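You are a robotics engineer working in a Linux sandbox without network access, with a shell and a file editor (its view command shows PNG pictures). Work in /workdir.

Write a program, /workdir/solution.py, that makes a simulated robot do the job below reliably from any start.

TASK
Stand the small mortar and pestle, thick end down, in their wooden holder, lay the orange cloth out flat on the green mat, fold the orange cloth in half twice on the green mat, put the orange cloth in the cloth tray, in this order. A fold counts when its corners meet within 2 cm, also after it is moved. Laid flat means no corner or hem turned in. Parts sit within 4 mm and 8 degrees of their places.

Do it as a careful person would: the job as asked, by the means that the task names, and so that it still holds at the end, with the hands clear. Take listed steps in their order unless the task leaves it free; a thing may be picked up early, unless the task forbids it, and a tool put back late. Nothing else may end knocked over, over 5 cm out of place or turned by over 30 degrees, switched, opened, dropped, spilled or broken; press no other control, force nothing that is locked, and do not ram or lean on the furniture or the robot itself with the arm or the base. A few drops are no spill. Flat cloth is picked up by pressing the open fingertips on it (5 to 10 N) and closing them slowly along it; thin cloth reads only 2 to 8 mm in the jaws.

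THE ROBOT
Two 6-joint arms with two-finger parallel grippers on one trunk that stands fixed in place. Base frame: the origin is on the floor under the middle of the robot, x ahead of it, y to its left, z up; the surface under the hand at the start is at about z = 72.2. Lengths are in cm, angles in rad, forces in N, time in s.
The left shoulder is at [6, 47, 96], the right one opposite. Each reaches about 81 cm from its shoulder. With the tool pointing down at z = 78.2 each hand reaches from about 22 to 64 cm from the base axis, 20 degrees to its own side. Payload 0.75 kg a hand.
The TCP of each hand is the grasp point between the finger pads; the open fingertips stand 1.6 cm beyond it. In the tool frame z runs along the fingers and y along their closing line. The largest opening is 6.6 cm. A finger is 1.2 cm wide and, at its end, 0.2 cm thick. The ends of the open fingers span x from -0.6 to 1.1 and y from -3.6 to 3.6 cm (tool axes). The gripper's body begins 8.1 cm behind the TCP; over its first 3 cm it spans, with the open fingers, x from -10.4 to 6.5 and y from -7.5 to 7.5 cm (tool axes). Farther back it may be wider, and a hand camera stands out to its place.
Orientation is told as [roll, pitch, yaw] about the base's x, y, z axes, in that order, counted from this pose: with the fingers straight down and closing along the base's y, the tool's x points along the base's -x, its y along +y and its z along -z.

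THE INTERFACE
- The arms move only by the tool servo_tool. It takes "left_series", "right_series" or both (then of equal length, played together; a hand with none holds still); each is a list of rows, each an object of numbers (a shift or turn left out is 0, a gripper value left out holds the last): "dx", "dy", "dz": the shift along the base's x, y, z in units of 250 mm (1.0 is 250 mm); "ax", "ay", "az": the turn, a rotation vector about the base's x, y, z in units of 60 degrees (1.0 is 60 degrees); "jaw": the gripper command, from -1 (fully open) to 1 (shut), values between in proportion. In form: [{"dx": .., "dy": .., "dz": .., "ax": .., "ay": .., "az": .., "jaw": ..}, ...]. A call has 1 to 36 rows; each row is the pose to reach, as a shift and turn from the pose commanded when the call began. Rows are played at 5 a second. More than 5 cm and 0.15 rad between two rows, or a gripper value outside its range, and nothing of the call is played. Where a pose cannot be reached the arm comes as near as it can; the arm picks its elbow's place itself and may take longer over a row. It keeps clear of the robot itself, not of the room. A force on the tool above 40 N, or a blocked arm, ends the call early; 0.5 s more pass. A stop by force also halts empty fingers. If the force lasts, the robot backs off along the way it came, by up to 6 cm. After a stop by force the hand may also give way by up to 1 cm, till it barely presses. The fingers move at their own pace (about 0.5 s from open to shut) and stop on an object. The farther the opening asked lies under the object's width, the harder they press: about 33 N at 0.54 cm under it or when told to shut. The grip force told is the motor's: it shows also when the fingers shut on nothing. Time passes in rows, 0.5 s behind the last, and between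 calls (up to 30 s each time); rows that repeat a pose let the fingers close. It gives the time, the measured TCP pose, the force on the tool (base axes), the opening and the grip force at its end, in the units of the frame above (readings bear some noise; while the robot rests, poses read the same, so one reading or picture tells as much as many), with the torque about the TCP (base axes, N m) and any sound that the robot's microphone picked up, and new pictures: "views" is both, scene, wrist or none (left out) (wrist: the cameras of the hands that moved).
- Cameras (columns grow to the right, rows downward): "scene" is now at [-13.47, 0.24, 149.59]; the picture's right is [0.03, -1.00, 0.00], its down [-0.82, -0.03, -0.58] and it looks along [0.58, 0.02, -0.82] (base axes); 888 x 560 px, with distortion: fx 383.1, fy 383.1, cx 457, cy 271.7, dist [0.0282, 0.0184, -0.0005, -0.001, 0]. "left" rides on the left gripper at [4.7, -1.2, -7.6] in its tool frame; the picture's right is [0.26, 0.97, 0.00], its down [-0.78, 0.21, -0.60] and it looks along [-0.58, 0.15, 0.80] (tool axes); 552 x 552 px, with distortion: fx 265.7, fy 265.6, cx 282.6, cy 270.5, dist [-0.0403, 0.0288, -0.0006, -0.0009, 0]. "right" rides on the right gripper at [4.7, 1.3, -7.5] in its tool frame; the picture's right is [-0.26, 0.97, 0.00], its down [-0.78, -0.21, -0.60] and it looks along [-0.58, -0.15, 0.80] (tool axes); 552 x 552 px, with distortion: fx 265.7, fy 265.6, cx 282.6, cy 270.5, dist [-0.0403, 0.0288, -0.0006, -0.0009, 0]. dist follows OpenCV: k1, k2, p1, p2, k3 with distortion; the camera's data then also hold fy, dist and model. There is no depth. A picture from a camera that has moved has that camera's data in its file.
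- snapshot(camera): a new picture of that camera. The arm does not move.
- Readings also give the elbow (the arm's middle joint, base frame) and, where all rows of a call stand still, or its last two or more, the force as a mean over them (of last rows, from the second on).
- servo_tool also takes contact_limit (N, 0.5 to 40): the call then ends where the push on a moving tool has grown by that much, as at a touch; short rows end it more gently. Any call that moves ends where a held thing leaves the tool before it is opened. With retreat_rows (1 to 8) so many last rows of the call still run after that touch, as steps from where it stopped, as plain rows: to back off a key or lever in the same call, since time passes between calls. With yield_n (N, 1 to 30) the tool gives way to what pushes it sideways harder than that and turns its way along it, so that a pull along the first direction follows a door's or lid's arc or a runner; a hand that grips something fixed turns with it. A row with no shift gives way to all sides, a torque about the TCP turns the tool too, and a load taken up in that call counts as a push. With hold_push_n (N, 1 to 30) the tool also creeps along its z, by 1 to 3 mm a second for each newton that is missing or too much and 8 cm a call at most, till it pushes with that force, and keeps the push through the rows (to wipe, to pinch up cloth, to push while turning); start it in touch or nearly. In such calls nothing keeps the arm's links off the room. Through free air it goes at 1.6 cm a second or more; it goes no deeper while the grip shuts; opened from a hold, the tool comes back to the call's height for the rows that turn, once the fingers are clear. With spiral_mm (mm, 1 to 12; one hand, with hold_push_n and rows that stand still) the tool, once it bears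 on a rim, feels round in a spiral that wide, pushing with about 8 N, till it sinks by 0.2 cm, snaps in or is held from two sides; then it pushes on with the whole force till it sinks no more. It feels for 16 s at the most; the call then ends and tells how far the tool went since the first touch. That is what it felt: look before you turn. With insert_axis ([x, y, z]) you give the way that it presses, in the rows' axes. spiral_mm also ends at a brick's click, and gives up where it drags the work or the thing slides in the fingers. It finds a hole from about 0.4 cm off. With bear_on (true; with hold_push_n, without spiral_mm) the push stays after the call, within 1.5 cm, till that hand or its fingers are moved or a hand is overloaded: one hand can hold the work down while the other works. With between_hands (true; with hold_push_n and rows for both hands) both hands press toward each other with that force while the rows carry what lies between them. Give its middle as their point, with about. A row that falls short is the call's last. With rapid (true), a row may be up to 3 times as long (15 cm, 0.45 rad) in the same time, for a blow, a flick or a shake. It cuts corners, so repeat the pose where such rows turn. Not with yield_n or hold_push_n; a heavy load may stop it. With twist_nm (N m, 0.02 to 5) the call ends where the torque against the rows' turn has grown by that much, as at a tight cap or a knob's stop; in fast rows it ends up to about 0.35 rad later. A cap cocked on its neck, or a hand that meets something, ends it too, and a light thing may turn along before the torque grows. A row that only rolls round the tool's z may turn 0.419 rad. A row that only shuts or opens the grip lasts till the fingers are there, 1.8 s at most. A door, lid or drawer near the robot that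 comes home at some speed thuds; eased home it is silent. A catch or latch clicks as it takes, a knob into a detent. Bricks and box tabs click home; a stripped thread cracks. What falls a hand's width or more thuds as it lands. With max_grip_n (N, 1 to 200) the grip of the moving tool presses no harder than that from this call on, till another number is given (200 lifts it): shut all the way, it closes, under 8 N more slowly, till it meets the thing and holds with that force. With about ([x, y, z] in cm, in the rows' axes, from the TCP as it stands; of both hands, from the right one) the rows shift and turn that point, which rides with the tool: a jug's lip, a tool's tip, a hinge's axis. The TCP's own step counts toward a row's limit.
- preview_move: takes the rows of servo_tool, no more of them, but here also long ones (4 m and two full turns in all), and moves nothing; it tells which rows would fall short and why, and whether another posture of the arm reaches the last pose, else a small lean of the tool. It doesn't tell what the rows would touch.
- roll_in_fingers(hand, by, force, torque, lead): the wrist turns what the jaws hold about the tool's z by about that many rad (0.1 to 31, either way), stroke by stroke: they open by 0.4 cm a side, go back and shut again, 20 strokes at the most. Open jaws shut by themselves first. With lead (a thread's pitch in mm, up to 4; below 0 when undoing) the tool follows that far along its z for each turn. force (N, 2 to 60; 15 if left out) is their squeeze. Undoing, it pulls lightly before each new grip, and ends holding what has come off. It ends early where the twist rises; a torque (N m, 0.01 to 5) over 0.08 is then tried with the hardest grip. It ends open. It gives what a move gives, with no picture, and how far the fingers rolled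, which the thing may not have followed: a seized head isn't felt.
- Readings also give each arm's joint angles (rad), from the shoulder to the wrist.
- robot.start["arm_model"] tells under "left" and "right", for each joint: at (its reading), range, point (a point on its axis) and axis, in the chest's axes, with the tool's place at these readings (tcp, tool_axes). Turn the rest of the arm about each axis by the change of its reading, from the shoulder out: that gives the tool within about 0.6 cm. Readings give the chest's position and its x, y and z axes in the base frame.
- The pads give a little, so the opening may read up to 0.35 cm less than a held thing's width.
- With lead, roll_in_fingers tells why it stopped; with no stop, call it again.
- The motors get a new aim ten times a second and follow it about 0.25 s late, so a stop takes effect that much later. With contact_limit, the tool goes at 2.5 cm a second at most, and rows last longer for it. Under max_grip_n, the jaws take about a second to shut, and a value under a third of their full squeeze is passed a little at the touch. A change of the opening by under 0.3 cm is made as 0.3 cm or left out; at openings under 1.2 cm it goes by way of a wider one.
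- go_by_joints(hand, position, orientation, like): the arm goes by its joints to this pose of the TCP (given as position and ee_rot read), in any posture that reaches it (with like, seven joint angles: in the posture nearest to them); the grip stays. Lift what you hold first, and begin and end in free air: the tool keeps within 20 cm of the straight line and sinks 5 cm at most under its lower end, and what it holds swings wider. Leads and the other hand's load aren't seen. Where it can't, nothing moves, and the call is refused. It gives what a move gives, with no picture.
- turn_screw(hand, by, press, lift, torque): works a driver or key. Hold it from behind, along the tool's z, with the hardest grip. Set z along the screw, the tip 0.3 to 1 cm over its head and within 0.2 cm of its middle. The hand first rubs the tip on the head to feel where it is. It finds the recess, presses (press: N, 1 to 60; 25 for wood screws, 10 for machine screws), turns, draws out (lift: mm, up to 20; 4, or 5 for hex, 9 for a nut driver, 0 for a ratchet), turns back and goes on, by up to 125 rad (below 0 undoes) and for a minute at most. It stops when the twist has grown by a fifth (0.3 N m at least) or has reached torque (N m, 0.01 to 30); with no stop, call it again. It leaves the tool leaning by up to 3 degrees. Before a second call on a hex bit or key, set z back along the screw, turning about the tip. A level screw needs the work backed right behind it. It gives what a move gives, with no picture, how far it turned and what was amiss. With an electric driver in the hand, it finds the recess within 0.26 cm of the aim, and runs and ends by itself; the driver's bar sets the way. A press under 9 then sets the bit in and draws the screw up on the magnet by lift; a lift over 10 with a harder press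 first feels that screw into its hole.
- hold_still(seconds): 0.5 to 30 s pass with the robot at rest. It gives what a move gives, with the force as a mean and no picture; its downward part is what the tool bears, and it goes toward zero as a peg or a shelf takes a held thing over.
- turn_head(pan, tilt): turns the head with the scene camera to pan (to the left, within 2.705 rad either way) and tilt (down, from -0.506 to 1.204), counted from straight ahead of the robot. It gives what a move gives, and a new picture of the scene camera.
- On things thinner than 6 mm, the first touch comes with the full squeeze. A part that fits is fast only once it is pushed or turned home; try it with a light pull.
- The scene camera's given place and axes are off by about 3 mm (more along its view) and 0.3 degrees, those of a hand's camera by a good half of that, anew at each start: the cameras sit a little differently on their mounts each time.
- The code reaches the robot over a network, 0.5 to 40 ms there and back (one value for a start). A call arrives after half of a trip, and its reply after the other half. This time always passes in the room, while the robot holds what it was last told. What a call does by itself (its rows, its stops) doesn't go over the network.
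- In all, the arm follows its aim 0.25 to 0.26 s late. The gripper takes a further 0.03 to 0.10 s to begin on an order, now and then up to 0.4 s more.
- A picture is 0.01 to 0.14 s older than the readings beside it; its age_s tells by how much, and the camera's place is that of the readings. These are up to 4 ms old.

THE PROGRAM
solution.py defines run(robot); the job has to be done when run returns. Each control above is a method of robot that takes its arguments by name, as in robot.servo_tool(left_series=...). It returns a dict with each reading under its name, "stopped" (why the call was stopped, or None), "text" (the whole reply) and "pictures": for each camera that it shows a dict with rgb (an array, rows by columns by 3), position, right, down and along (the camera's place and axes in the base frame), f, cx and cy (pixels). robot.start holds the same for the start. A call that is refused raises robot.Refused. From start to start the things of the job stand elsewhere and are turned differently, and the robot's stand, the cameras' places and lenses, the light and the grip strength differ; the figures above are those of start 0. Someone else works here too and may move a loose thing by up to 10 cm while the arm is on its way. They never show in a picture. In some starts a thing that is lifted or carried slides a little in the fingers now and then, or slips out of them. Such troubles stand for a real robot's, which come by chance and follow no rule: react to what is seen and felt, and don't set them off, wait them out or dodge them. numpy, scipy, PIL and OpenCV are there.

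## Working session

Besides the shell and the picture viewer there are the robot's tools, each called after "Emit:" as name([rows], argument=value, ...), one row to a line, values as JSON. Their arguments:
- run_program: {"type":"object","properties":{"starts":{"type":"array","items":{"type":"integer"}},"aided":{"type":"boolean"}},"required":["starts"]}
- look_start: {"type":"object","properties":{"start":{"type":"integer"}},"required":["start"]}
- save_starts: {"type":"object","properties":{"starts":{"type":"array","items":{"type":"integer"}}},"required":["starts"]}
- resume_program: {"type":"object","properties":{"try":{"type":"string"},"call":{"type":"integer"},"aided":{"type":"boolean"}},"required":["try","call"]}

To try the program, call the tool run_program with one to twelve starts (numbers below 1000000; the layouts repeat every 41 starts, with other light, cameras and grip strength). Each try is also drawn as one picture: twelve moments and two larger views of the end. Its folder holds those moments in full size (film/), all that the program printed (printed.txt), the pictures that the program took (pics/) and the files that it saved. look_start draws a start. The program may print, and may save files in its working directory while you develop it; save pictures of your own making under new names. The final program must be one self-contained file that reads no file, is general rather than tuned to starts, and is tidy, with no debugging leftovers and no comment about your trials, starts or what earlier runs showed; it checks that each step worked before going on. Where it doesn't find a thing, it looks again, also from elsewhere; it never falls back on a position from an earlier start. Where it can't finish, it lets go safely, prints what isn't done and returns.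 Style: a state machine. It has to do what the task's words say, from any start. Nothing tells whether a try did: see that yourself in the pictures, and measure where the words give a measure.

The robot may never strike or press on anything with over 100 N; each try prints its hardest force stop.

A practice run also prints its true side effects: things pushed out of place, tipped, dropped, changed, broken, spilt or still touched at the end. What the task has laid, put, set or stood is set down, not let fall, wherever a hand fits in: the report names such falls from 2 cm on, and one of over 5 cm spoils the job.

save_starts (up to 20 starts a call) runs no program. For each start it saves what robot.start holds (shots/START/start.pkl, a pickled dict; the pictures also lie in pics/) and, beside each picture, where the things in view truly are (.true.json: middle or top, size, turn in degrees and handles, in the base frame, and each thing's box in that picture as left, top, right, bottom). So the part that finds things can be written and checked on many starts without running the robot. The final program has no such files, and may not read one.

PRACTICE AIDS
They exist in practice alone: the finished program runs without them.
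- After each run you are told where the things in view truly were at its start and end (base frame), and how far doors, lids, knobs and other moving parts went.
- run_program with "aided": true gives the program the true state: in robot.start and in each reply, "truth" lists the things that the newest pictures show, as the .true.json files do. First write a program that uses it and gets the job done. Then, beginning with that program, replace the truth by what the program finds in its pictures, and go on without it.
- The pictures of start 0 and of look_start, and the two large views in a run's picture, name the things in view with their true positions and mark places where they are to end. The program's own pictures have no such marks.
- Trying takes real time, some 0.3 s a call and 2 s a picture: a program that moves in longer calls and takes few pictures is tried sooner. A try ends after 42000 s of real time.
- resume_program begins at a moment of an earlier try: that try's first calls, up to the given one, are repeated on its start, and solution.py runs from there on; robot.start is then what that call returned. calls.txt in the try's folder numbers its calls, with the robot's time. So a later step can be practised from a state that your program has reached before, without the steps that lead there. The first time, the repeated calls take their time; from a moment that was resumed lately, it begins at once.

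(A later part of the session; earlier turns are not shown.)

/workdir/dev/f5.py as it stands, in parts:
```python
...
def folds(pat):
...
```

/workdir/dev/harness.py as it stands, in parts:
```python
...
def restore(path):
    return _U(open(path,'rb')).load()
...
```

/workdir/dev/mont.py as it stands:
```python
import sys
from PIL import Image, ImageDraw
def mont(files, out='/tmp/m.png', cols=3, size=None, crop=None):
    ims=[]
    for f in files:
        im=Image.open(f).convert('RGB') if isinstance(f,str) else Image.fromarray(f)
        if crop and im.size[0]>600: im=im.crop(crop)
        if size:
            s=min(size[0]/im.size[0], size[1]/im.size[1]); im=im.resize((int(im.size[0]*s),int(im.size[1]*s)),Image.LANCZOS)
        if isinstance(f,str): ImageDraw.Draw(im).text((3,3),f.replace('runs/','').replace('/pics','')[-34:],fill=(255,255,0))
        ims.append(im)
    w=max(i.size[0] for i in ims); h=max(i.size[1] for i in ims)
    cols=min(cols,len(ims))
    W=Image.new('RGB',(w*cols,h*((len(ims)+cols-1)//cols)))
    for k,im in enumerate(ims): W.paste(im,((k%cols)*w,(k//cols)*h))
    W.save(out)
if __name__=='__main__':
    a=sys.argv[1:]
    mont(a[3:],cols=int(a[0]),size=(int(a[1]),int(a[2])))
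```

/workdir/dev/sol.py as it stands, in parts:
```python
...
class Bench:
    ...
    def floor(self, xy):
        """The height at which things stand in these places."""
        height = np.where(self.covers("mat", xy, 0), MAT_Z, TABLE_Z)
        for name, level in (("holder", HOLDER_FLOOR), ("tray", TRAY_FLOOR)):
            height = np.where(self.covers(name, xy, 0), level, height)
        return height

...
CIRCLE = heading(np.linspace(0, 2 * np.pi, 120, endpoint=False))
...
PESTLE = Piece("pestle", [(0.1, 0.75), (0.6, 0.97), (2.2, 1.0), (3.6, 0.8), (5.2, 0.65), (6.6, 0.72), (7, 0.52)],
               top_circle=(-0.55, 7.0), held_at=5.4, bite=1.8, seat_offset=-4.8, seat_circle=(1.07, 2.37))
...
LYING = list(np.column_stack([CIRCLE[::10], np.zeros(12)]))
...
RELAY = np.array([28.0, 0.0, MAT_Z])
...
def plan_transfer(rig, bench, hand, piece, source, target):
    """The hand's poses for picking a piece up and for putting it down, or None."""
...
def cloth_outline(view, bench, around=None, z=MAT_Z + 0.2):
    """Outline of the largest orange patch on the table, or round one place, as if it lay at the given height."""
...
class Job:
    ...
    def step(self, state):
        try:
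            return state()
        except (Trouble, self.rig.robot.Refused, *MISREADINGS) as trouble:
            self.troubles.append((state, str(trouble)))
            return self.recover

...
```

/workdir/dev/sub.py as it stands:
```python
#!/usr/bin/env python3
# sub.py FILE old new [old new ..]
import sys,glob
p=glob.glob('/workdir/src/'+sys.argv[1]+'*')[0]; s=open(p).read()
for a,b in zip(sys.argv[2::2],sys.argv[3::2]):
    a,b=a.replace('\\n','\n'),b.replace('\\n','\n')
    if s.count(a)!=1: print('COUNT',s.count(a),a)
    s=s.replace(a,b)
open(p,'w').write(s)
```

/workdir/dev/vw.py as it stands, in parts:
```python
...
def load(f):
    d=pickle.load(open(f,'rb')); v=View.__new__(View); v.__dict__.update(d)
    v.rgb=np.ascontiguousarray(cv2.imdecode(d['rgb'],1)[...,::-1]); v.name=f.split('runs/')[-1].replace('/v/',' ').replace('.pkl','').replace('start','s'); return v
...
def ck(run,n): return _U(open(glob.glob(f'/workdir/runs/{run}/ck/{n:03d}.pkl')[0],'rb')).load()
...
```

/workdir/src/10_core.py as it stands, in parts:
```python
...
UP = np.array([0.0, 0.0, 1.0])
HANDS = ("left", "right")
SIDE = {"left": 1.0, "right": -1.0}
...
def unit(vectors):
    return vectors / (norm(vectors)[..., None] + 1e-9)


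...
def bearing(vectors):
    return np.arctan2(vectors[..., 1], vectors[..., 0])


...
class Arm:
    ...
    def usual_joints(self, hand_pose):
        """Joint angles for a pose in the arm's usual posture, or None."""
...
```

```bash
cd /workdir && sed -n 60,210p src/20_mat.py
```

```text
def green_mask(view):
    red, green, blue = channels(view)
    mask = ((green > 1.2 * red) & (green > 0.93 * blue) & (green > 35)).astype(np.uint8)
    return cv2.morphologyEx(cv2.morphologyEx(mask, cv2.MORPH_CLOSE, disk(5)), cv2.MORPH_OPEN, disk(4))


def find_mat(view):
    """Middle and yaw of the mat from its far edge and sides, as the deck may hide its near edge."""
    for outline in outlines(green_mask(view), 3000):
        points = view.on_plane(outline, MAT_Z)
        yaw = wrap(np.radians(cv2.minAreaRect(points.astype(np.float32))[2]), np.pi / 2)
        ahead, across = points @ heading(yaw), points @ left_of(heading(yaw))
        if abs(np.ptp(across) - 2 * MAT_HALF[1]) < 3 and 25 < np.ptp(ahead) < 2 * MAT_HALF[0] + 3:
            middle = (ahead.max() - MAT_HALF[0]) * heading(yaw)
            return np.r_[middle + (across.max() + across.min()) / 2 * left_of(heading(yaw)), yaw]
    return None


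def mat_corners(mat, inset):
    local = (MAT_HALF - inset) * np.array([[-1, -1], [1, -1], [1, 1], [-1, 1]])
    return mat[:2] + local @ turn([0, 0, mat[2]])[:2, :2].T


def line_peak(offsets, profile, scale):
    """Where the white line lies in a brightness profile across the mat's edge; scale is pixels per cm."""
    ground = np.interp(-1.3 * scale - 3, offsets, profile)
    if ground < 25 or profile[offsets > 3].min() < 1.2 * ground:
        return None
    for i in np.nonzero((offsets > -1.3 * scale - 2) & (offsets < -0.6 * scale + 2))[0]:
        top = profile[i]
        if profile[i - 1] < top >= profile[i + 1] and top > 1.12 * ground:
            dip = profile[i:i + int(4 * scale)].min()
            if top - dip > 0.35 * (top - ground):
                weights = profile - (top + max(ground, dip)) / 2
                run = np.cumsum(weights <= 0)
                return np.average(offsets, weights=np.where(run == run[i], np.maximum(weights, 0), 0))
    return None


def mat_lines(view, mat):
    """The white border lines in a picture: for each side seen, its number and two rays onto it."""
    grey = sum(channels(view, 0.5)) / 3
    offsets = np.arange(-26, 7.01, 0.25)
    marks = [[] for _ in MAT_NORMALS]
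    for outline in outlines(green_mask(view), 600):
        points = gaussian_filter1d(outline.astype(float), 3, axis=0, mode="wrap")
        along = unit(np.roll(points, -4, 0) - np.roll(points, 4, 0))[::4]
        points, out = points[::4], left_of(along)
        here = view.on_plane(points, MAT_Z)
        normal = left_of(unit(view.on_plane(points + along, MAT_Z) - here))
        pitch = ((view.on_plane(points + out, MAT_Z) - here) * normal).sum(1)
        facing = normal * np.sign(pitch)[:, None] @ turn([0, 0, mat[2]])[:2, :2] @ MAT_NORMALS.T
        profiles = np.mean([sample(grey, (points + k * along)[:, None] + out[:, None] * offsets[:, None],
                                   cv2.INTER_CUBIC) for k in range(-2, 3)], 0)
        for i in np.nonzero((facing.max(1) > 0.93) & (np.abs(pitch) > 1 / 18) & (np.abs(pitch) < 1 / 2.2))[0]:
            offset = line_peak(offsets, profiles[i], 1 / abs(pitch[i]))
            if offset is not None:
                marks[facing[i].argmax()].append(points[i] + offset * out[i])
    lines = []
    for side, pixels in enumerate(marks):
        if len(pixels) >= 8:
            flat = view.rays(pixels)[:, :2] * view.focal[0]
            origin, way = fit_line(flat)
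            spread = ((flat - origin) @ way)[np.abs((flat - origin) @ left_of(way)) < 0.6]
            if len(spread) >= max(8, 0.6 * len(pixels)):
                ends = origin + np.percentile(spread, [10, 90])[:, None] * way
                lines.append((side, np.column_stack([ends, [view.focal[0]] * 2])))
    return lines


def fingertip_corners(brightness, outline):
    """Snaps a finger's predicted outline to the picture and returns the two corners of its tip."""
    for reach in (12, 5, 3):
        offsets = np.arange(-reach, reach + 0.01, 0.25)
        lines = []
        for start, end in zip(outline, outline[1:]):
            way = unit(end - start)
            out = left_of(way) * np.sign(left_of(way) @ (start + end - 2 * outline.mean(0)))
            points = start + np.linspace(0.25, 0.75, 9)[:, None] * (end - start)
            profiles = sample(brightness, points[:, None] + out * offsets[:, None], cv2.INTER_CUBIC)
            edge = offsets[np.gradient(np.log(profiles + 20), axis=1).argmax(1)]
            lines.append((start + np.median(edge) * out, way) if reach > 5 else fit_line(points + out * edge[:, None]))
        corners = np.array([crossing(lines[0], lines[1]), crossing(lines[1], lines[2])])
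        outline = outline + (corners - outline[1:3])[[0, 0, 1, 1]]
    return outline[1:3]


class Calibration:
    """Fits both arms' faults and the mat's pose to the mat's lines and the fingertips in hand pictures."""

    def __init__(self, rig, mat):
        self.rig = rig
        self.mat = self.first_mat = mat
        self.sightings = []
        self.fingertips = {hand: [] for hand in HANDS}

    def add(self, hand, view):
        """Notes what a picture just taken shows; returns the number of lines in it."""
        arm = self.rig.arms[hand]
        lines = mat_lines(view, self.mat)
        if lines:
            self.sightings.append((hand, arm.joints, lines))
        if arm.width > FULL_OPENING - 0.05:
            place, axes = view.tool
            brightness = np.max(channels(view), 0)
            corners = [fingertip_corners(brightness, view.pixels(place + FINGER_OUTLINE * (1, side, 1) @ axes.T))
                       for side in (1, -1)]
            self.fingertips[hand].append(view.rays(np.vstack(corners)) * view.focal[0])
        return len(lines)

    def unpack(self, values):
        faults = dict(zip(HANDS, values[3:].reshape(2, -1) * Arm.FAULT_SPREAD))
        return self.first_mat + values[:3] * (0.8, 0.8, 0.01), faults

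    def misses(self, values):
        """Pixels between what the pictures show and what these values predict."""
        mat, faults = self.unpack(values)
        corners = np.column_stack([mat_corners(mat, MAT_LINE_INSET), [MAT_Z] * 4])
        misses = []
        for hand, joints, lines in self.sightings:
            place, axes = self.rig.arms[hand].camera(joints, faults[hand])
            planes = np.cross(corners - place, np.roll(corners, -1, 0) - place) @ axes
            misses += [rays @ planes[side] / norm(planes[side, :2]) for side, rays in lines]
        tips = np.vstack([FINGER_OUTLINE[1:3], FINGER_OUTLINE[1:3] * (1, -1, 1)])
        for hand, seen in self.fingertips.items():
            if seen:
                mount, rays = self.rig.arms[hand].mount, np.median(seen, 0)
                local = (tips - mount[0] - faults[hand][13:16]) @ turn(faults[hand][16:19]) @ mount[1]
                misses.append((local[:, :2] / local[:, 2:] * rays[:, 2:] - rays[:, :2]).ravel() / 2)
        return np.concatenate(misses)

    def fit(self):
        """Updates the arms and the mat; returns the typical miss in pixels."""
        def residuals(values):
            misses = self.misses(values) / 0.5
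            return np.r_[misses / (1 + (misses / 2) ** 2) ** 0.25, values]

        start = np.r_[(self.mat - self.first_mat) / (0.8, 0.8, 0.01),
                      np.ravel([self.rig.arms[hand].faults / Arm.FAULT_SPREAD for hand in HANDS])]
        values = least_squares(residuals, start, max_nfev=20, ftol=1e-3).x
        self.mat, faults = self.unpack(values)
        for hand in HANDS:
            self.rig.arms[hand].faults = faults[hand]
        self.rig.scene_shift = np.r_[self.mat[:2] - self.first_mat[:2], 0]
        return np.percentile(np.abs(self.misses(values)), 80)
```

```bash
cd /workdir && python3 dev/sub.py 10 '        self.tool = None\n' '        self.tool, self.cast = None, 0.0\n' '        self.faults = self.NO_FAULTS.copy()\n' '        self.faults, self.cast = self.NO_FAULTS.copy(), 0.0\n' '            view.tool = arm.chain(arm.joints, arm.faults)[:2]\n' '            view.tool, view.cast = arm.chain(arm.joints, arm.faults)[:2], arm.cast\n' && python3 dev/sub.py 20 'class Calibration:\n    """Fits both arms'"'"' faults and the mat'"'"'s pose to the mat'"'"'s lines and the fingertips in hand pictures."""' 'def table_tints(view, mat):
    """How much redder than green the bare table looks, where it is neither dark nor overexposed."""
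    red, green, _ = channels(view, 1.0)
    table = grid_round(mat, TABLE_HALF, 1.0, TABLE_Z)
    bare = view.pixels(table[np.abs(table[..., 1] - mat[1]) > MAT_HALF[1] + 2])
    tints = sample(np.log(red / green), bare)
    return tints[(np.abs(sample(green, bare) - 175) < 70) & (np.abs(tints) < 0.17)]


class Calibration:\n    """Fits both arms'"'"' faults, their cameras'"'"' colour casts and the mat'"'"'s pose to what hand pictures show."""' '        self.fingertips = {hand: [] for hand in HANDS}\n' '        self.fingertips = {hand: [] for hand in HANDS}\n        self.tints = {hand: [0.0] for hand in HANDS}\n' '        """Notes what a picture just taken shows; returns the number of lines in it."""' '        """Notes the mat'"'"'s lines, the fingertips and the table'"'"'s tint in a picture just taken."""' '        return len(lines)\n' '        self.tints[hand].extend(table_tints(view, self.mat))\n' '            self.rig.arms[hand].faults = faults[hand]\n' '            self.rig.arms[hand].faults, self.rig.arms[hand].cast = faults[hand], np.median(self.tints[hand])\n' && python3 dev/sub.py 40 'TABLE_HALF = np.array([21.0, 52.0])\n' '' '    tint = np.log(red / green)
    table = grid_round(bench.mat, TABLE_HALF, 1.0, TABLE_Z)
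    bare = view.pixels(table[~bench.covers("mat", table, 1)])
    bare = bare[(np.abs(sample(green, bare) - 175) < 70) & (np.abs(sample(tint, bare)) < 0.15)]
    if len(bare) > 30:
        tint -= np.median(sample(tint, bare))
' '    tint = np.log(red / green) - view.cast\n' && python3 dev/sub.py 10 'MAT_HALF = np.array([20.0, 21.0])\n' 'TABLE_HALF = np.array([21.0, 52.0])\nMAT_HALF = np.array([20.0, 21.0])\n' && cat dev/xpiece.py dev/xjob.py dev/xcloth.py; cat dev/z3.py
```

```text
def ptruth(a=None):
    out=[]
    for n in ('cream mortar','cream pestle','wooden mortar'):
        t=SPY.thing(n); out.append(t and (t['centre'],t['tilt']))
    return out
_st=lambda a:(_short([(x.measured()-x.goal)[:3] for x in a[0].arms.values()]),_ws(a))
_watch('spot_pieces',ptruth); _watch('seek_piece'); _watch('plan_transfer'); _watch('pick_up',_ws); _watch('convey',_st); _watch('set_down',lambda a:_short(a[0].arms[a[1]].measured()-a[2])); _watch('find_circle',ptruth); _watch('seated_at'); _watch('find_holder',ptruth); _watch('find_tray')

_fp=fit_piece
def fit_piece(s,*a):
    r=_fp(s,*a)
    if len(s)==1: say('  lastlook',_short(r[0]),_short(r[1]-a[1]),ptruth())
    return r

_watch('bowl_near'); _watch('still_there')
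import functools as _ft
def _short(x):
    if isinstance(x,np.ndarray): return x.round(2).ravel().tolist() if x.size<13 else f'<{len(x)}>'
    if isinstance(x,(list,tuple)): return [_short(y) for y in x] if len(x)<9 else '..'
    if isinstance(x,Piece): return x.name
    if isinstance(x,dict): return {_short(k):_short(y) for k,y in x.items()}
    if isinstance(x,(float,np.floating)): return round(float(x),2)
    if isinstance(x,Pinch): return ('P',x.hand[0],_short(x.spot),_short(x.out),_short(x.lean),x.facing)
    if isinstance(x,(Rig,Bench,View,Job)): return ''
    return getattr(x,'__name__',x)
def _watch(name,after=None):
    f=globals()[name]
    def g(*a,**k):
        r=f(*a,**k); say(' ',name,*[_short(x) for x in a if not isinstance(x,dict)],'->',_short(r),after(a) if after else ''); return r
    globals()[name]=g
_ws=lambda a:[x.width for x in a[0].arms.values()]
def _rel(rig,hand):
    t=ctruth(SPY)
    if not t: return None
    m=rig.arms[hand].measured(); d=np.array(t[0])-m[:3]; i=np.argmin(norm(d))
    return (int(i),(d[i]@tool_axes(m)).round(1).tolist()) if norm(d[i])<8 else None
_rels=lambda a:[(h[0],a[0].arms[h].width,_rel(a[0],h)) for h in a[1]]
_watch('tip_near'); _watch('slip_out',lambda a:ctruth(SPY)); _watch('left_behind'); _watch('twirl'); _watch('iron'); _watch('slide'); _watch('take_hems'); _watch('carry',_rels)
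_watch('work_fingers',lambda a:(_rels(a),[round(p.__self__.bite,2) for p in a[1].values() if hasattr(p,'__self__')]))
_see=Job.see_cloth
def _see2(self,*a,**k):
    o=_see(self,*a,**k); m=''
    try: c=rectangle_of(o); m=_short([side_lengths(c),depth_inside(o,c)])
    except Exception: pass
    say('LOOK',round(area_of(o)),m,ctruth(SPY)); return o
Job.see_cloth=_see2
_watch('tucks_of')
def probe(rig):
    for n in (8,3,200):
        rig.grip(dict.fromkeys(HANDS,0.0),steps=4,max_grip_n=n); say('probe',n,_ws([rig]))
def pairs(c):
    c=np.array(c); o=np.argsort(c[:,2],kind='stable'); out=[]
    for i in o:
        j=next(j for j in o if norm(c[i]-c[j])<9)
        if j!=i: out.append((int(i),int(j),*(c[i]-c[j]).round(1).tolist()))
    return out,round(float(max(norm(a-b) for a in c for b in c if norm(a-b)<9)),1)
def _see3(self,*a):
    o=_see2(self,*a); t=ctruth(SPY)
    if t and t[1]<0.6 and t[2]<75.5: say('PAIRS',*pairs(t[0]))
    return o
Job.see_cloth=_see3
_watch('layer_ends'); _watch('corner_gap',lambda a:ctruth(SPY) and pairs(ctruth(SPY)[0])); _watch('corner_turned_in',lambda a:ctruth(SPY))
def ctruth(robot):
    t=robot.thing('orange cloth'); return (t['own_corners'],t.get('lies_open'),t.get('top_z')) if t else None
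def make_bench(mat):
    b=Bench(mat)
    b.boxes['tray']=(mat[:2]+(3.5,-32.5),0,(10.3,10.5),74.5)
    b.boxes['holder']=(mat[:2]+(-13.5,-31.5),0,(4,8.5),80)
    return b
START=int(_os.getcwd().split('start')[-1].split('_')[0])
RUN=int(_os.path.basename(_os.getcwd())[:3])
from vw import *
import re
for d in sorted(glob.glob('/workdir/runs/053*')):
    r=d.split('/')[-1]
    for l in open(d+'/log.txt'):
        if 'is_seated' in l and 'mortar' in l:
            n=int(l[1:].split()[0]); job,_=ck(r,int(os.path.basename([f for f in sorted(glob.glob(d+'/ck/*')) if int(f[-7:-4])<n][-1])[:3])); b=job.bench
            vs=[views(r,'%03d*'%k)[0] for k in (n-2,n)]
            print(r,[find_circle(v,b.seat(MORTAR),1.4,MORTAR.top_circle)[1]-b.seat(MORTAR)[:2] for v in vs],np.array([sum(find_circle(v,b.seat(MORTAR),1.4,MORTAR.top_circle,s)[0] for v in vs) for s in [(0,0),*(0.25*CIRCLE[::15])]]))
job,_=ck('053_start2',208) if 0 else (job,0)
rig,b=job.rig,job.bench; rig.allows=lambda *a:True
for n in ('mortar','pestle'): b.boxes.pop(n,None)
import time
for xy in ((28,0),(33,4),(26,20),(25,40),(26,-15),(30,-32)):
    row=[]; t=time.time()
    for ax in LYING:
        src=(np.r_[xy,73.2]-3.5*ax,ax); o=''
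        for h in HANDS:
            e=plan_transfer(rig,b,h,PESTLE,src,(RELAY,UP))
            o+=h[0].upper() if e else h[0] if plan_transfer(rig,b,h,PESTLE,src,(RELAY+UP,LYING[4])) else '-'
        row.append(o)
    print(xy,*row,round(time.time()-t,1))
```

```bash
cd /workdir && sed -n 280,302p runs/096_start178/log.txt | cut -c1-330; sed -n 250,276p runs/096_start178/trace.txt | cut -c1-120
```

```text
[238 t=274 r=418] checkpoint seat_piece
[240 t=278 r=423]   find_circle  [22.3, -43.64, 72.8] 2.0 [1.07, 2.37] -> [0.99, [22.62, -43.72]] [([23.1, -34.5, 74.5], 0), ([28.2, 0.1, 75.7], 0), ([23.1, -38.7, 73.7], 0)]
[241 t=278 r=423] TEXT right hand would fall short: row 5 (row 5: the arm would meet the robot's body; short by 2.9 cm and 0.0 rad; another posture of the arm reaches the last pose)
[242 t=278 r=423] TEXT every row is in reach
[242 t=278 r=423]   plan_transfer   right pestle [[28.07, -0.06, 72.2], [0.0, 0.0, 1.0]] [[22.62, -43.72, 72.8], [0.0, 0.0, 1.0]] -> [[27.85, -0.11, 76.1, 0.26, -0.14, -0.04], [22.4, -43.77, 76.7, 0.26, -0.14, -0.04]] 
[248 t=285 r=430]   lastlook 0.72 [-0.01, -0.03, 0.0] [([23.1, -34.5, 74.5], 0), ([28.2, 0.1, 75.7], 0), ([23.1, -38.7, 73.7], 0)]
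[248 t=285 r=430]   still_there   pestle [28.07, -0.06, 72.2] [0.0, 0.0, 1.0] -> True 
[254 t=293 r=440]   pick_up   right pestle [[28.07, -0.06, 72.2], [0.0, 0.0, 1.0]] [27.85, -0.11, 76.1, 0.26, -0.14, -0.04] -> [-0.04, 0.0, -0.04] [3.91, 1.27]
[255 t=297 r=448]   convey   right pestle [22.45, -43.76, 76.73, 0.26, -0.14, -0.04] 3.93 -> None ([[0.25, -0.63, 0.95], [-0.2, 0.34, 0.43]], [3.91, 1.24])
[256 t=297 r=449]   find_circle  [23.0, -34.82, 72.8] 0.6 [2.28, 3.3] -> [0.6, [22.68, -34.62]] [([23.1, -34.5, 74.5], 0), ([22.9, -43.0, 79.2], 4), ([23.1, -38.7, 73.7], 0)]
[263 t=302 r=457]   set_down  right [22.45, -43.76, 76.73, 0.26, -0.14, -0.04] 2.37 -> 2.23 [0.12, 0.07, 2.23, -0.01, 0.0, 0.0]
[263 t=302 r=457] checkpoint put_back
[264 t=307 r=466]   convey   right pestle [27.85, -0.11, 76.1, 0.26, -0.14, -0.04] 3.9 -> None ([[0.25, -0.63, 0.96], [0.04, -0.39, -0.33]], [3.91, 1.24])
[272 t=313 r=476]   set_down  right [27.85, -0.11, 76.1, 0.26, -0.14, -0.04] 0.0 -> -0.66 [0.13, -0.15, -0.66, -0.01, -0.0, -0.0]
[276 t=318 r=482] checkpoint find_piece
[280 t=321 r=487]   seek_piece [['', '<552>'], ['', '<552>']]  mortar [28.07, -0.06] [[0.0, 0.0, 1.0]] 2 -> [0.13, [23.94, 0.05, 72.2], [0.0, 0.0, 1.0]] 
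[280 t=321 r=487]   seek_piece [['', '<552>'], ['', '<552>']]  mortar [28.07, -0.06] [[0.0, 0.0, 1.0]] 3 0.0 -> [0.25, [23.78, 1.84, 72.62], [0.0, -0.66, 0.75]] 
[280 t=321 r=488]   seek_piece [['', '<552>'], ['', '<552>']]  mortar [28.07, -0.06] [[0.0, 0.0, 1.0]] 5 1.0 -> [0.23, [22.65, 0.24, 70.65], [0.48, 0.04, 0.88]] 
[280 t=321 r=488]   seek_piece [['', '<552>'], ['', '<552>']]  pestle [28.07, -0.06] [[0.0, 0.0, 1.0]] 2 -> [0.29, [23.74, -1.45, 72.2], [0.0, 0.0, 1.0]] 
[280 t=321 r=488]   seek_piece [['', '<552>'], ['', '<552>']]  pestle [28.07, -0.06] .. 3 0.0 -> [0.95, [22.7, -1.68, 73.2], [0.97, 0.25, 0.0]] 
[280 t=321 r=488]   spot_pieces ['', '']  [28.07, -0.06] 0.42 -> {'pestle': [[22.7, -1.68, 73.2], [0.97, 0.25, 0.0]]} [([23.3, -32.7, 74.5], 0), ([26.4, -0.6, 73.1], 94), None]
[280 t=321 r=488] checkpoint relay_piece
[280 t=321 r=488]   plan_transfer   right pestle [[22.7, -1.68, 73.2], [0.97, 0.25, 0.0]] [[28.0, 0.0, 72.2], [0.0, 0.0, 1.0]] -> None 
250 servo_tool 287.8 | r [28.04, 0.59, 78.01] F[0.4, 2.3, 4.6] w3.91 
251 servo_tool 288.5 | r [27.96, 0.53, 77.55] F[-6.8, -11.6, 2.0] w3.91 
252 servo_tool 289.2 | r [28.19, 0.8, 77.91] F[2.7, 6.5, -4.4] w3.91 
253 servo_tool 292.0 | r [28.33, 0.85, 77.91] F[4.7, 8.7, 0.8] w1.3 
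254 servo_tool 292.7 | r [28.32, 0.84, 77.91] F[2.7, 5.7, -0.6] w1.27 
255 servo_tool 297.1 | r [23.31, -42.9, 83.34] F[3.6, 0.6, 1.2] w1.24 
256 snapshot None right
257 servo_tool 297.9 | r [23.58, -43.26, 82.72] F[1.7, 0.0, 4.9] w1.24 
258 servo_tool 298.6 | r [23.57, -43.41, 81.99] F[1.7, -0.2, 4.4] w1.24 
259 servo_tool 299.4 | r [23.47, -43.29, 81.57] F[0.1, -0.2, 3.8] w1.24 
260 servo_tool 300.1 | r [23.55, -43.25, 81.27] F[1.9, 0.3, 4.2] w1.24 
261 servo_tool 300.8 | r [23.53, -43.27, 80.93] F[1.5, 0.1, 4.3] w1.24 
262 servo_tool 301.6 | r [23.53, -43.28, 80.54] F[1.6, 0.0, 3.5] w1.24 
263 servo_tool 302.3 | r [23.65, -43.2, 80.31] F[-0.6, 1.2, 17.8] w1.24 
264 servo_tool 306.9 | r [28.18, 0.34, 79.74] F[-6.5, -11.2, 0.8] w1.24 
265 servo_tool 307.6 | r [28.16, 0.76, 79.93] F[-5.4, -9.7, 0.3] w1.24 
266 servo_tool 308.4 | r [28.42, 0.78, 79.59] F[2.5, 1.6, 5.8] w1.24 
267 servo_tool 309.2 | r [28.46, 0.6, 79.01] F[1.6, 3.1, 4.2] w1.24 
268 servo_tool 309.9 | r [28.35, 0.55, 78.54] F[-1.8, -4.4, 4.1] w1.24 
269 servo_tool 310.7 | r [28.34, 0.56, 78.31] F[-1.1, -3.8, 3.9] w1.24 
270 servo_tool 311.4 | r [28.33, 0.59, 77.91] F[-1.2, -4.7, 4.5] w1.24 
271 servo_tool 312.1 | r [28.33, 0.66, 77.66] F[2.6, 1.9, 3.8] w1.24 
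272 servo_tool 312.9 | r [28.3, 0.59, 77.21] F[-2.2, -3.3, 4.0] w1.24 
273 servo_tool 313.6 | r [28.32, 0.6, 77.13] F[0.2, -0.4, 3.9] w1.24 
274 servo_tool 314.8 | r [28.16, 0.48, 76.88] F[1.0, 0.7, 1.6] w1.64 
275 servo_tool 316.2 | r [28.16, 0.48, 76.88] F[1.1, 0.5, 2.1] w3.94 
276 servo_tool 317.9 | r [29.12, 0.83, 81.43] F[1.1, 2.5, -6.5] w3.94 
```

```bash
cd /workdir && python3 dev/sub.py 45 'np.arange(rim + 1.15, -0.8, -0.35)' 'np.arange(rim + 1.15, -1.6, -0.35)' && dev/b && cd dev && cat > z4.py <<'E'
from vw import *
import time
job,_=ck('096_start178',280)
rig,b=job.rig,job.bench
rig.allows=lambda hand,poses: all(rig.arms[hand].usual_joints(p) is not None for p in poses)
b.boxes.pop('pestle',None)
A=list(np.column_stack([CIRCLE[::8], np.zeros(15)]))
print(np.degrees(bearing(np.array(A))).round())
for xy in ((28,0),(26,-0.6),(33,4),(26,20),(25,40),(45,40),(26,-15),(30,-32),(24,-50)):
    row=[]; t=time.time()
    for ax in A:
        src=(np.r_[xy,b.floor(np.array(xy))+1]-3.5*ax,ax); o='--'
        hands=sorted(HANDS,key=lambda h:-SIDE[h]*src[0][1])
        for k,(foot,axis) in enumerate([(RELAY,UP)]+[(RELAY+UP,a) for a in (LYING[0],LYING[-2])]):
            h=next((h for h in hands if plan_transfer(rig,b,h,PESTLE,src,(foot,axis))),None)
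            if h: o=h[0]+str(k); break
        row.append(o)
    print(xy,*row,round(time.time()-t,1))
for a in (LYING[0],LYING[-2]): print([plan_transfer(rig,b,h,PESTLE,(RELAY+UP,a),(RELAY,UP)) for h in HANDS])
E
python3 z4.py
```

```text
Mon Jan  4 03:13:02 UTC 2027
[   0.   24.   48.   72.   96.  120.  144.  168. -168. -144. -120.  -96.  -72.  -48.  -24.]
(28, 0) l1 l0 l0 l0 l0 r1 r1 r1 l1 l1 l1 r0 r0 r0 r0 3.0
(26, -0.6) r0 l0 l0 l0 r1 r1 r1 r1 l1 l1 l1 l1 r0 r0 r0 2.9
(33, 4) l1 l0 l0 l0 l0 l1 l1 l1 l1 l0 l0 r0 r0 r0 l1 2.4
(26, 20) l0 l0 l0 l0 l1 l1 l1 l1 l1 l1 l1 l1 l0 l0 l0 2.3
(25, 40) l0 l0 l0 l0 -- l1 l1 l1 l1 l1 l1 -- l0 l0 l0 2.8
(45, 40) l1 l0 l0 l0 l0 l0 l1 l1 l1 l0 l0 l0 l0 l0 l0 1.8
(26, -15) r0 r0 r0 r0 r1 r1 r1 r1 r1 r1 r1 r1 r0 r0 r0 2.4
(30, -32) r0 r0 r0 r0 r0 r0 r1 r1 r1 r1 r1 r0 r0 r0 r0 2.0
(24, -50) r0 r0 r0 r0 -- r2 r1 r1 r1 r1 r1 -- r0 r0 r0 3.0
[None, None]
[None, [array([30.52, -4.36, 72.86,  2.09, -0.41,  0.71]), array([27.66,  0.05, 77.23, -0.14, -0.74,  0.1 ])]]
```

```bash
cd /workdir && python3 dev/sub.py 80 '        for foot, axis in [(relay, UP)] + [(relay + piece.radius * UP, axis) for axis in [LYING[0], LYING[-2]] * (piece is PESTLE)]:
            for hand in hands:
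                put = self.take_piece(hand, foot, axis)
                if put is not None:
                    set_down(self.rig, hand, put, 0.0)
                    let_go(self.rig, hand, piece.opening)
                    return self.find_piece
' '        turned_places = [(relay + piece.radius * UP - 2 * axis, axis) for axis in (LYING[-2], LYING[2])]
        for (foot, axis), hand in product([(relay, UP)] + turned_places * (piece is PESTLE), hands):
            put = self.take_piece(hand, foot, axis)
            if put is not None:
                set_down(self.rig, hand, put, 0.0)
                let_go(self.rig, hand, piece.opening)
                return self.find_piece
' && dev/b && cd dev && sed -i 's/\[(RELAY+UP,a) for a in (LYING\[0\],LYING\[-2\])\]/[(RELAY+UP-2*a,a) for a in (LYING[-2],LYING[2])]/; s/for a in (LYING\[0\],LYING\[-2\]): print(\[plan_transfer(rig,b,h,PESTLE,(RELAY+UP,a)/for a in (LYING[-2],LYING[2]): print([plan_transfer(rig,b,h,PESTLE,(RELAY+UP-2*a,a)/' z4.py && python3 z4.py
```

```text
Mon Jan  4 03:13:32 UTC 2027
[   0.   24.   48.   72.   96.  120.  144.  168. -168. -144. -120.  -96.  -72.  -48.  -24.]
(28, 0) l1 l0 l0 l0 l0 r1 r1 r1 l1 l1 l1 r0 r0 r0 r0 3.3
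(26, -0.6) r0 l0 l0 l0 r1 r1 r1 r1 l1 l1 l1 l1 r0 r0 r0 3.1
(33, 4) l1 l0 l0 l0 l0 r1 r1 l1 l1 l0 l0 r0 r0 r0 l1 2.7
(26, 20) l0 l0 l0 l0 l1 l2 l2 l1 l1 l1 l1 l1 l0 l0 l0 2.6
(25, 40) l0 l0 l0 l0 -- l2 l2 l2 l1 l1 l1 -- l0 l0 l0 3.2
(45, 40) l1 l0 l0 l0 l0 l0 l1 l2 l1 l0 l0 l0 l0 l0 l0 2.0
(26, -15) r0 r0 r0 r0 r1 r1 r1 r1 r1 r1 r1 r1 r0 r0 r0 2.5
(30, -32) r0 r0 r0 r0 r0 r0 r1 r1 r1 r1 r1 r0 r0 r0 r0 2.2
(24, -50) r0 r0 r0 r0 -- r1 r1 r1 r1 r1 r1 -- r0 r0 r0 3.1
[None, [array([29.52, -2.63, 72.86,  2.09, -0.41,  0.71]), array([27.66,  0.05, 77.23, -0.14, -0.74,  0.1 ])]]
[[array([29.52,  2.63, 72.86, -2.09, -0.41, -0.71]), array([27.66, -0.05, 77.23,  0.14, -0.74, -0.1 ])], None]
```

```bash
cd /workdir && cat > dev/e41.py <<'E'
def main(robot):
    job,name=restore('/workdir/runs/096_start178/ck/280.pkl')
    job.rig.arms['left'].cast=-0.008; job.rig.arms['right'].cast=0.075
    state=getattr(job,name); n=0
    while state and state.__name__!='judge_cloth' and n<16: state=job.step(state); n+=1
E
dev/b dev/e41.py
```

```text
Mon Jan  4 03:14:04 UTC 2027
```

Emit:
resume_program(try="096_start178", call=280, aided=true)

```text
start 178: the program ran to its end; ended at 487 s after 135 calls; force stops 0; side effects: none; picture: runs/097_start178/film.png
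truly, at the start (base frame, cm): small cream mortar middle [25.1, 22.6, 73.7], turned -112.0 degrees; small cream pestle middle [26.8, 36.7, 75.5], turned 151.0 degrees; orange cloth middle [39.9, 27.1, 74.1], its own corners [[46.4, 26.9, 72.1], [46.1, 20.7, 72.1], [32.7, 24.3, 72.1], [40.7, 40.9, 72.2]], 23% lying open; green mat top [36.5, -7.0, 72.2], turned -90.0 degrees; cloth tray top [40.0, -39.5, 72.4], turned -90.0 degrees; cloth tray middle [40.0, -39.5, 73.2], turned -90.0 degrees; wooden mortar holder middle [23.0, -38.5, 73.7], turned -90.0 degrees; leaflet middle [71.1, -4.0, 85.3], turned 90.0 degrees
truly, at the end (base frame, cm): small cream mortar middle [23.2, -32.8, 74.5], turned -126.0 degrees; small cream pestle middle [23.0, -41.7, 76.3], turned -120.0 degrees; orange cloth middle [39.9, 27.1, 74.1], its own corners [[46.4, 26.9, 72.1], [46.1, 20.7, 72.1], [32.7, 24.3, 72.1], [40.7, 40.9, 72.2]], 23% lying open; green mat top [36.5, -7.0, 72.2], turned -90.0 degrees; cloth tray top [40.0, -39.5, 72.4], turned -90.0 degrees; wooden mortar holder middle [23.1, -36.9, 73.7], turned -91.0 degrees; cloth tray middle [40.0, -39.5, 73.2], turned -90.0 degrees
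```

```bash
cd /workdir; cd dev; cat f13.py; echo ----; cat f14.py; echo ----; cat f5.py; python3 f13.py 094 | tail -22
```

```text
from vw import *
from f5 import folds
np.set_printoptions(precision=2,suppress=True,linewidth=200)
R=[]
for c in folds(sys.argv[1]):
    if c['var']=='f2': continue
    d='/workdir/runs/'+c['run']; n0=c['n'][0]
    n,ov=[(int(l[1:].split()[0]),eval(l[l.index("('OVER"):])[1]) for l in open(d+'/log.txt') if 'OVER' in l and int(l[1:].split()[0])<n0][-1]
    v=load(f'{d}/v/{n:03d}_scene.pkl'); G=np.array(thing(v,'orange cloth')['own_corners'])
    for k,h in enumerate(HANDS):
        t,b=c['top'][k],c['bot'][k]; I=c['ironed']; H=c['hands'][k]
        if c['seen'][0][k] is None: continue
        R.append([(I[t]-I[b])[0],ov[k],31.2-(G[b,0]-v.hands[h][0][0]),c['seen'][0][k][0]-c['look1'][b,0],c['look1'][b,2]-72.3,(c['look2']-c['look1'])[b,0],H[0]-c['look2'][b,0],I[t,0]-H[0],v.hands[h][1],c['look1'][b,0]-26])
R=np.array(R); N='final gauge truegauge seeerr zfar moved hand-bot landed-hand width far-26'.split()
print(N); print(R.mean(0)); print(R.std(0)); print(np.corrcoef(R.T)[[0,1,5,7]])
if len(sys.argv)>2: print(R[np.argsort(R[:,7])].round(1))
----
from vw import *
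from f5 import folds
np.set_printoptions(precision=2,suppress=True,linewidth=200)
R=[];ims=[]
for c in folds(sys.argv[1]):
    if c['var']=='f2': continue
    d='/workdir/runs/'+c['run']; n0=c['n'][0]
    for k,h in enumerate(HANDS):
        t,b=c['top'][k],c['bot'][k]; I=c['ironed']; T=c['look1'][b]; tip=np.array(c['seen'][0][k])
        v=load(f'{d}/v/{n0-1+k:03d}_{h}.pkl'); bench=ck(c['run'],int(sorted(glob.glob(d+'/ck/*'))[3][-7:-4]))[0].bench
        al=np.array([0,-SIDE[h]]); o=cloth_outline(v,bench,tip+6*al); s=(o-tip)@al
        O=c['look1'][c['bot'][1-k]]
        xs=[o[abs(s-q)<0.6][:,0].max(initial=0)-(T[0]+(O-T)[0]*q/31) for q in (2,4,6,8,10,12)]
        R.append([(I[t]-I[b])[0],T[2]-72.3,tip[0]-T[0],*xs])
        g=grid_round(T[:2]+6*al,(10,10),0.1,72.4); im=np.dstack([sample(v.rgb[...,j].astype(np.float32),v.pixels(g)) for j in range(3)]).astype(np.uint8)
        cv2.circle(im,pt((T[:2]-g[0,0,:2])*10),2,(0,0,255),1); cv2.putText(im,'%s %.1f'%(c['id'],T[2]-72.3),(2,12),0,0.45,(255,255,0),1); ims.append(im)
R=np.array(R); R[R<-5]=np.nan; print(np.nanmean(R,0),np.nanstd(R,0),np.isnan(R).sum(0),sep='\n')
mont([ims[i] for i in np.argsort(-R[:,2])[:16]],cols=8,size=(200,200))
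----
import sys,glob,re,numpy as np
np.set_printoptions(precision=1,suppress=True,linewidth=200)
def folds(pat):
    for d in sorted(glob.glob('/workdir/runs/'+pat)):
        cur=None
        for l in open(d+'/log.txt'):
            if ' VAR ' in l: cur=dict(run=d.split('/')[-1],id=d[-3:].strip('t')+'@'+l[1:4],var=l.split()[-1],seen=[],n=[])
            if cur is None: continue
            if ' SEEN ' in l: cur['seen'].append(eval(l.split('SEEN')[1])); cur['n'].append(int(l[1:].split()[0]))
            if ' HANDS ' in l: cur['hands']=np.array(eval(l.split('HANDS')[1]))
            if ' TC ' in l:
                tag,v=l.split(' TC ')[1].split(' ',1); cur[tag]=np.array(eval(v))
                if tag=='ironed':
                    b=cur['look1']; o=np.argsort(-b[:,2]); cur['top']=sorted(o[:2],key=lambda i:-b[i,1]); cur['bot']=sorted(o[2:],key=lambda i:-b[i,1])
                    if cur['var']=='f2': cur['top']=list(o[:2]); cur['bot']=sorted(o[2:],key=lambda i:cur['ironed'][i,2])
                    yield cur; cur=None
if __name__=='__main__':
  f=lambda v:'(%s)'%' '.join('%4.1f'%x for x in v)
  print('final(x y z) | held-hand x | drag x | iron x | bottom moved after look1, look2 | seen1 err, seen2 err (vs final)')
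  for c in sorted(folds(sys.argv[1]),key=lambda c:c['var']):
    if c['var']=='f2':
        I=c['ironed']; b=c['bot'][0]; print('f2',c['id'],'rel bottom: 2nd',f((I[c['bot'][1]]-I[b])[:2]),'tops',*[f(I[t]-I[b]) for t in c['top']],'held',*[f(c['held'][t]-c['hands'][0][:3]) for t in c['top']],'bottom moved',f((I-c['look1'])[b,:2]),'seen',c['seen'][0][0] and f(c['seen'][0][0]-I[b,:2])); continue
    for k in range(2):
        t,b=c['top'][k],c['bot'][k]; I=c['ironed']
        print(c['var'],c['id'],'LR'[k],f(I[t]-I[b]),f(c['held'][t]-c['hands'][k][:3]),'%4.1f %4.1f'%((c['free']-c['held'])[t,0],(I-c['free'])[t,0]),f([(c['look2']-c['look1'])[b,0],(I-c['look2'])[b,0]]),*[f(s[k]-I[b,:2]) if s[k] else None for s in c['seen']])
['final', 'gauge', 'truegauge', 'seeerr', 'zfar', 'moved', 'hand-bot', 'landed-hand', 'width', 'far-26']
nan
nan/workdir/dev/f13.py:15: RuntimeWarning: Mean of empty slice.
  print(N); print(R.mean(0)); print(R.std(0)); print(np.corrcoef(R.T)[[0,1,5,7]])
numpy/_core/_methods.py:144: RuntimeWarning: invalid value encountered in scalar divide
  ret = ret.dtype.type(ret / rcount)
numpy/_core/_methods.py:222: RuntimeWarning: Degrees of freedom <= 0 for slice
  ret = _var(a, axis=axis, dtype=dtype, out=out, ddof=ddof,
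numpy/_core/_methods.py:180: RuntimeWarning: invalid value encountered in divide
  arrmean = um.true_divide(arrmean, div, out=arrmean,
numpy/_core/_methods.py:214: RuntimeWarning: invalid value encountered in scalar divide
  ret = ret.dtype.type(ret / rcount)
numpy/lib/_function_base_impl.py:571: RuntimeWarning: Mean of empty slice.
  avg = a.mean(axis, **keepdims_kw)
numpy/_core/_methods.py:136: RuntimeWarning: invalid value encountered in divide
  ret = um.true_divide(
numpy/lib/_function_base_impl.py:3057: RuntimeWarning: Degrees of freedom <= 0 for slice
  c = cov(x, y, rowvar, dtype=dtype)
numpy/lib/_function_base_impl.py:2914: RuntimeWarning: divide by zero encountered in divide
  c *= np.true_divide(1, fact)
numpy/lib/_function_base_impl.py:2914: RuntimeWarning: invalid value encountered in multiply
  c *= np.true_divide(1, fact)
Traceback (most recent call last):
  File "/workdir/dev/f13.py", line 15, in <module>
    print(N); print(R.mean(0)); print(R.std(0)); print(np.corrcoef(R.T)[[0,1,5,7]])
                                                       ~~~~~~~~~~~~~~~~^^^^^^^^^^^
IndexError: invalid index to scalar variable.
```

```bash
cd /workdir/dev; cat > f15.py <<'E'
from vw import *
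from f5 import folds
np.set_printoptions(precision=2,suppress=True,linewidth=200)
R=[]
for c in folds(sys.argv[1]):
    if c['var']=='f2': continue
    d='/workdir/runs/'+c['run']; n0=c['n'][0]
    n,ov=[(int(l[1:].split()[0]),eval(l[l.index("('OVER"):])[1]) for l in open(d+'/log.txt') if 'OVER' in l and int(l[1:].split()[0])<n0][-1]
    bench=ck(c['run'],int(sorted(glob.glob(d+'/ck/*'))[3][-7:-4]))[0].bench
    for k,h in enumerate(HANDS):
        t,b=c['top'][k],c['bot'][k]; I=c['ironed']; tip=np.array(c['seen'][0][k])
        v=load(f'{d}/v/{n0-1+k:03d}_{h}.pkl')
        al=unit(np.array(c['seen'][0][1-k])-tip); al=np.array([0,-SIDE[h]]); o=cloth_outline(v,bench,tip+6*al); s=(o-tip)@al
        T=c['look1'][b];O=c['look1'][c['bot'][1-k]]
        hem=np.median([o[abs(s-q)<0.6][:,0].max(initial=0) for q in (5,7,9)])
        R.append([(I[t]-I[b])[0],ov[k],ov[1-k],tip[0]-hem,(O-T)[0],(I[t]-I[b])[1]*SIDE[h],(I[t]-I[b])[1],(I[t]-I[b])[2]])
R=np.array(R); print(len(R),R.mean(0),R.std(0))
for cols in ([1],[1,2],[3],[1,3],[1,3,4],[1,2,3,4]):
    A=np.c_[np.ones(len(R)),R[:,cols]]; w=np.linalg.lstsq(A,R[:,0],rcond=None)[0]; print(cols,w,(R[:,0]-A@w).std().round(2))
print(np.sort(R[:,0]).round(1))
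A=np.c_[np.ones(len(R)),R[:,[1,3]]]; w=np.linalg.lstsq(A,R[:,0],rcond=None)[0]; e=R[:,0]-A@w; print(np.sort(e).round(1)); print(np.corrcoef(e[::2],e[1::2])[0,1])
E
python3 f15.py '094*'; python3 f5.py '094*' | grep ^f2 | cut -c1-220
```

```text
48 [ 0.49  1.3   1.3   0.17  0.   -0.3   0.01  0.39] [0.96 0.81 0.81 0.45 1.18 0.53 0.61 0.53]
[1] [ 1.28 -0.62] 0.82
[1, 2] [ 1.42 -0.58 -0.14] 0.81
[3] [0.4  0.52] 0.93
[1, 3] [ 1.22 -0.64  0.6 ] 0.77
[1, 3, 4] [ 1.18 -0.64  0.82  0.19] 0.74
[1, 2, 3, 4] [ 1.29 -0.61 -0.11  0.8   0.19] 0.74
[-1.6 -1.6 -0.8 -0.7 -0.7 -0.5 -0.4 -0.3 -0.3 -0.2 -0.1 -0.1  0.   0.   0.   0.   0.1  0.1  0.1  0.1  0.2  0.3  0.4  0.4  0.4  0.5  0.5  0.5  0.6  0.6  0.7  0.7  0.8  0.9  0.9  0.9  1.   1.1  1.3
  1.3  1.3  1.5  1.5  1.6  2.   2.5  2.5  3.3]
[-1.3 -1.2 -1.2 -1.  -0.9 -0.8 -0.7 -0.7 -0.6 -0.6 -0.5 -0.5 -0.5 -0.4 -0.4 -0.4 -0.3 -0.3 -0.3 -0.3 -0.3 -0.2 -0.2 -0.1 -0.1 -0.1 -0.1 -0.  -0.   0.   0.   0.1  0.2  0.2  0.3  0.3  0.3  0.3  0.6
  0.6  0.7  0.8  1.2  1.3  1.5  1.6  1.7  2.2]
-0.10763113148526667
f2 168@299 rel bottom: 2nd (-0.1 -0.1) tops (-2.1  0.0  0.7) (-1.9 -0.1  0.3) held ( 1.4  2.7  1.4) ( 1.7  2.8  0.8) bottom moved (-0.2 -0.4) seen ( 0.6  0.3)
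f2 168@543 rel bottom: 2nd (-0.2  0.3) tops (-0.1  0.4  0.5) (-0.6  0.7  0.5) held ( 2.2  3.9  0.6) ( 1.7  3.9  0.3) bottom moved (-0.2 -0.2) seen ( 1.0  0.4)
f2 169@292 rel bottom: 2nd (-0.3  0.1) tops (-0.1  0.3  0.4) (-1.2  0.8  1.3) held ( 2.2  3.0  0.9) ( 1.5  3.3  1.4) bottom moved ( 0.9 -0.9) seen (-0.3  1.2)
f2 170@468 rel bottom: 2nd (-0.4  0.2) tops ( 0.7 -0.6  1.0) ( 0.3 -0.2  1.2) held ( 1.7  2.9  1.7) ( 1.5  3.3  1.8) bottom moved ( 0.0 -0.5) seen ( 0.2  0.6)
f2 171@430 rel bottom: 2nd (-0.3 -0.8) tops (-0.8  0.0  0.7) (-1.4  0.0  1.7) held ( 2.4  3.1  1.1) ( 1.5  3.4  1.7) bottom moved ( 0.3 -0.1) seen (-0.6  0.2)
f2 172@465 rel bottom: 2nd (-0.6 -0.2) tops (-0.3  0.1  0.3) (-1.1  0.7  0.7) held ( 2.7  3.8  1.0) ( 2.3  4.1  0.7) bottom moved ( 0.7 -0.2) seen (-1.1  0.1)
f2 175@353 rel bottom: 2nd ( 0.3 -0.3) tops ( 0.4 -2.4  0.1) (-0.7 -0.1  0.0) held ( 1.5  0.6  1.6) ( 1.9  2.4 -0.2) bottom moved ( 0.8 -0.6) seen (-0.1  0.9)
```

```bash
cd /workdir; for d in runs/094*; do grep -B12 "VAR f2" $d/log.txt | grep -o "^\[[0-9]*\|('OVER.*" | grep -B1 OVER | tr '\n' ' ' | sed "s/^/${d: -3} /"; done; echo; cat dev/g1.py; echo ---; cat dev/g2.py; echo ---; cat dev/c1.py
```

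```text
168 [297 ('OVER', [4.0, 1.43]) -- [541 ('OVER', [2.59, 1.83]) 169 [290 ('OVER', [1.85, 2.18]) 170 [466 ('OVER', [1.98, 2.5]) 171 [428 ('OVER', [2.16, 2.13]) 172 [463 ('OVER', [1.87, 2.71]) 175 [351 ('OVER', [2.24, 2.73]) 
# collect corner views with truth
from vw import *
import re
out=[]
for p in ('085*','086*','087*','094*',*sys.argv[1:]):
  for d in sorted(glob.glob('/workdir/runs/'+p)):
    L=open(d+'/log.txt').readlines(); cs=sorted(glob.glob(d+'/ck/*'))
    for l,l2 in zip(L,L[1:]):
        if m:=re.match(r'\[(\d+) .*layer_ends\s+(\[[^\]]*\]) (\d) ->',l):
            f=glob.glob(f'{d}/v/{int(m[1]):03d}_*')[0]; cov=re.search(r'corner_gap \[[^\]]*\] (\[[^\]]*\]|None)',l2)
            out.append((f,np.reshape(eval(m[2]),(4,2)),int(m[3]),cov and eval(cov[1]),cs[-1]))
pickle.dump(out,open('/tmp/corners.pkl','wb')); print(len(out))
---
from vw import *
R=[];ims=[];B={}
for f,corners,i,cov,c in pickle.load(open('/tmp/corners.pkl','rb')):
    v=load(f); t=thing(v,'orange cloth')
    if not t: continue
    if c not in B: B[c]=vw_ck=ck(c.split('/')[-3],int(os.path.basename(c)[:-4]))[0].bench
    T=np.array(t['own_corners']); T=T[norm(T[:,:2]-corners[i])<8]
    if len(T)<2: continue
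    e=layer_ends(v,B[c],corners,i)
    R.append([len(T),norm(T[:,None,:2]-T[:,:2]).max(),norm(T[:,None]-T).max(),corner_gap(e,None),corner_gap(e,cov)])
    u=v.pixels(T); m=v.pixels(np.r_[e.mean(0),72.5]); h=70; S=200; k=S/(2*h)
    im=cv2.resize(cv2.getRectSubPix(v.rgb,(2*h,2*h),tuple(map(float,m))),(S,S),interpolation=cv2.INTER_CUBIC)
    for j in range(len(T)): cv2.circle(im,pt((u[j]-m)*k+S/2),2,(0,0,255) if T[j,2]==T[:,2].min() else (255,255,255),1)
    cv2.putText(im,'%s %.1f s%.1f'%(v.name.split('_')[1],R[-1][1],R[-1][3]),(2,12),0,0.45,(255,255,0),1); ims.append(im)
R=np.array(R); edges=[0,.5,.9,1.3,1.7,2.2,9]
for col in (3,4): print(np.histogram2d(R[:,1],R[:,col],[edges,edges])[0].astype(int))
d=np.minimum(R[:,3],2.2)-np.minimum(R[:,1],2.2); o=np.argsort(d)
mont([ims[i] for i in [*o[:16],*o[-8:]]],cols=8,size=(200,200))
---
from vw import *
ims=[]
for a in sys.argv[3:]:
    for v in views(*a.split(':')):
        t=thing(v,'orange cloth'); c=np.array(t['own_corners']); u=v.pixels(c); m=np.median(u,0); h=110 if v.tool is not None else 30
        S=int(sys.argv[2]); k=S/(2*h)
        im=cv2.resize(cv2.getRectSubPix(v.rgb,(2*h,2*h),tuple(map(float,m))),(S,S),interpolation=cv2.INTER_CUBIC)
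        for i in range(4): cv2.circle(im,pt((u[i]-m)*k+S/2),3,[(255,0,0),(0,0,255),(255,255,255),(255,0,255)][i],1)
        cv2.putText(im,v.name,(4,S-8),0,0.5,(255,255,0),1); ims.append(im)
mont(ims,cols=int(sys.argv[1]),size=(S,S))
```

```bash
cd /workdir/dev; python3 g1.py; python3 g2.py
```

```text
173
[[ 8 17  4  1  1  0]
 [ 6 11 15  3  1  2]
 [ 3  3  6 11  2  0]
 [ 3  1  1  7 10  2]
 [ 1  1  2  1  8 14]
 [ 3  4  3  0  0 18]]
[[ 6 15  7  2  1  0]
 [ 5  8 16  5  1  3]
 [ 2  1  7 11  2  2]
 [ 1  3  1  6 10  3]
 [ 0  1  2  2  7 15]
 [ 0  0  2  2  3 21]]
```

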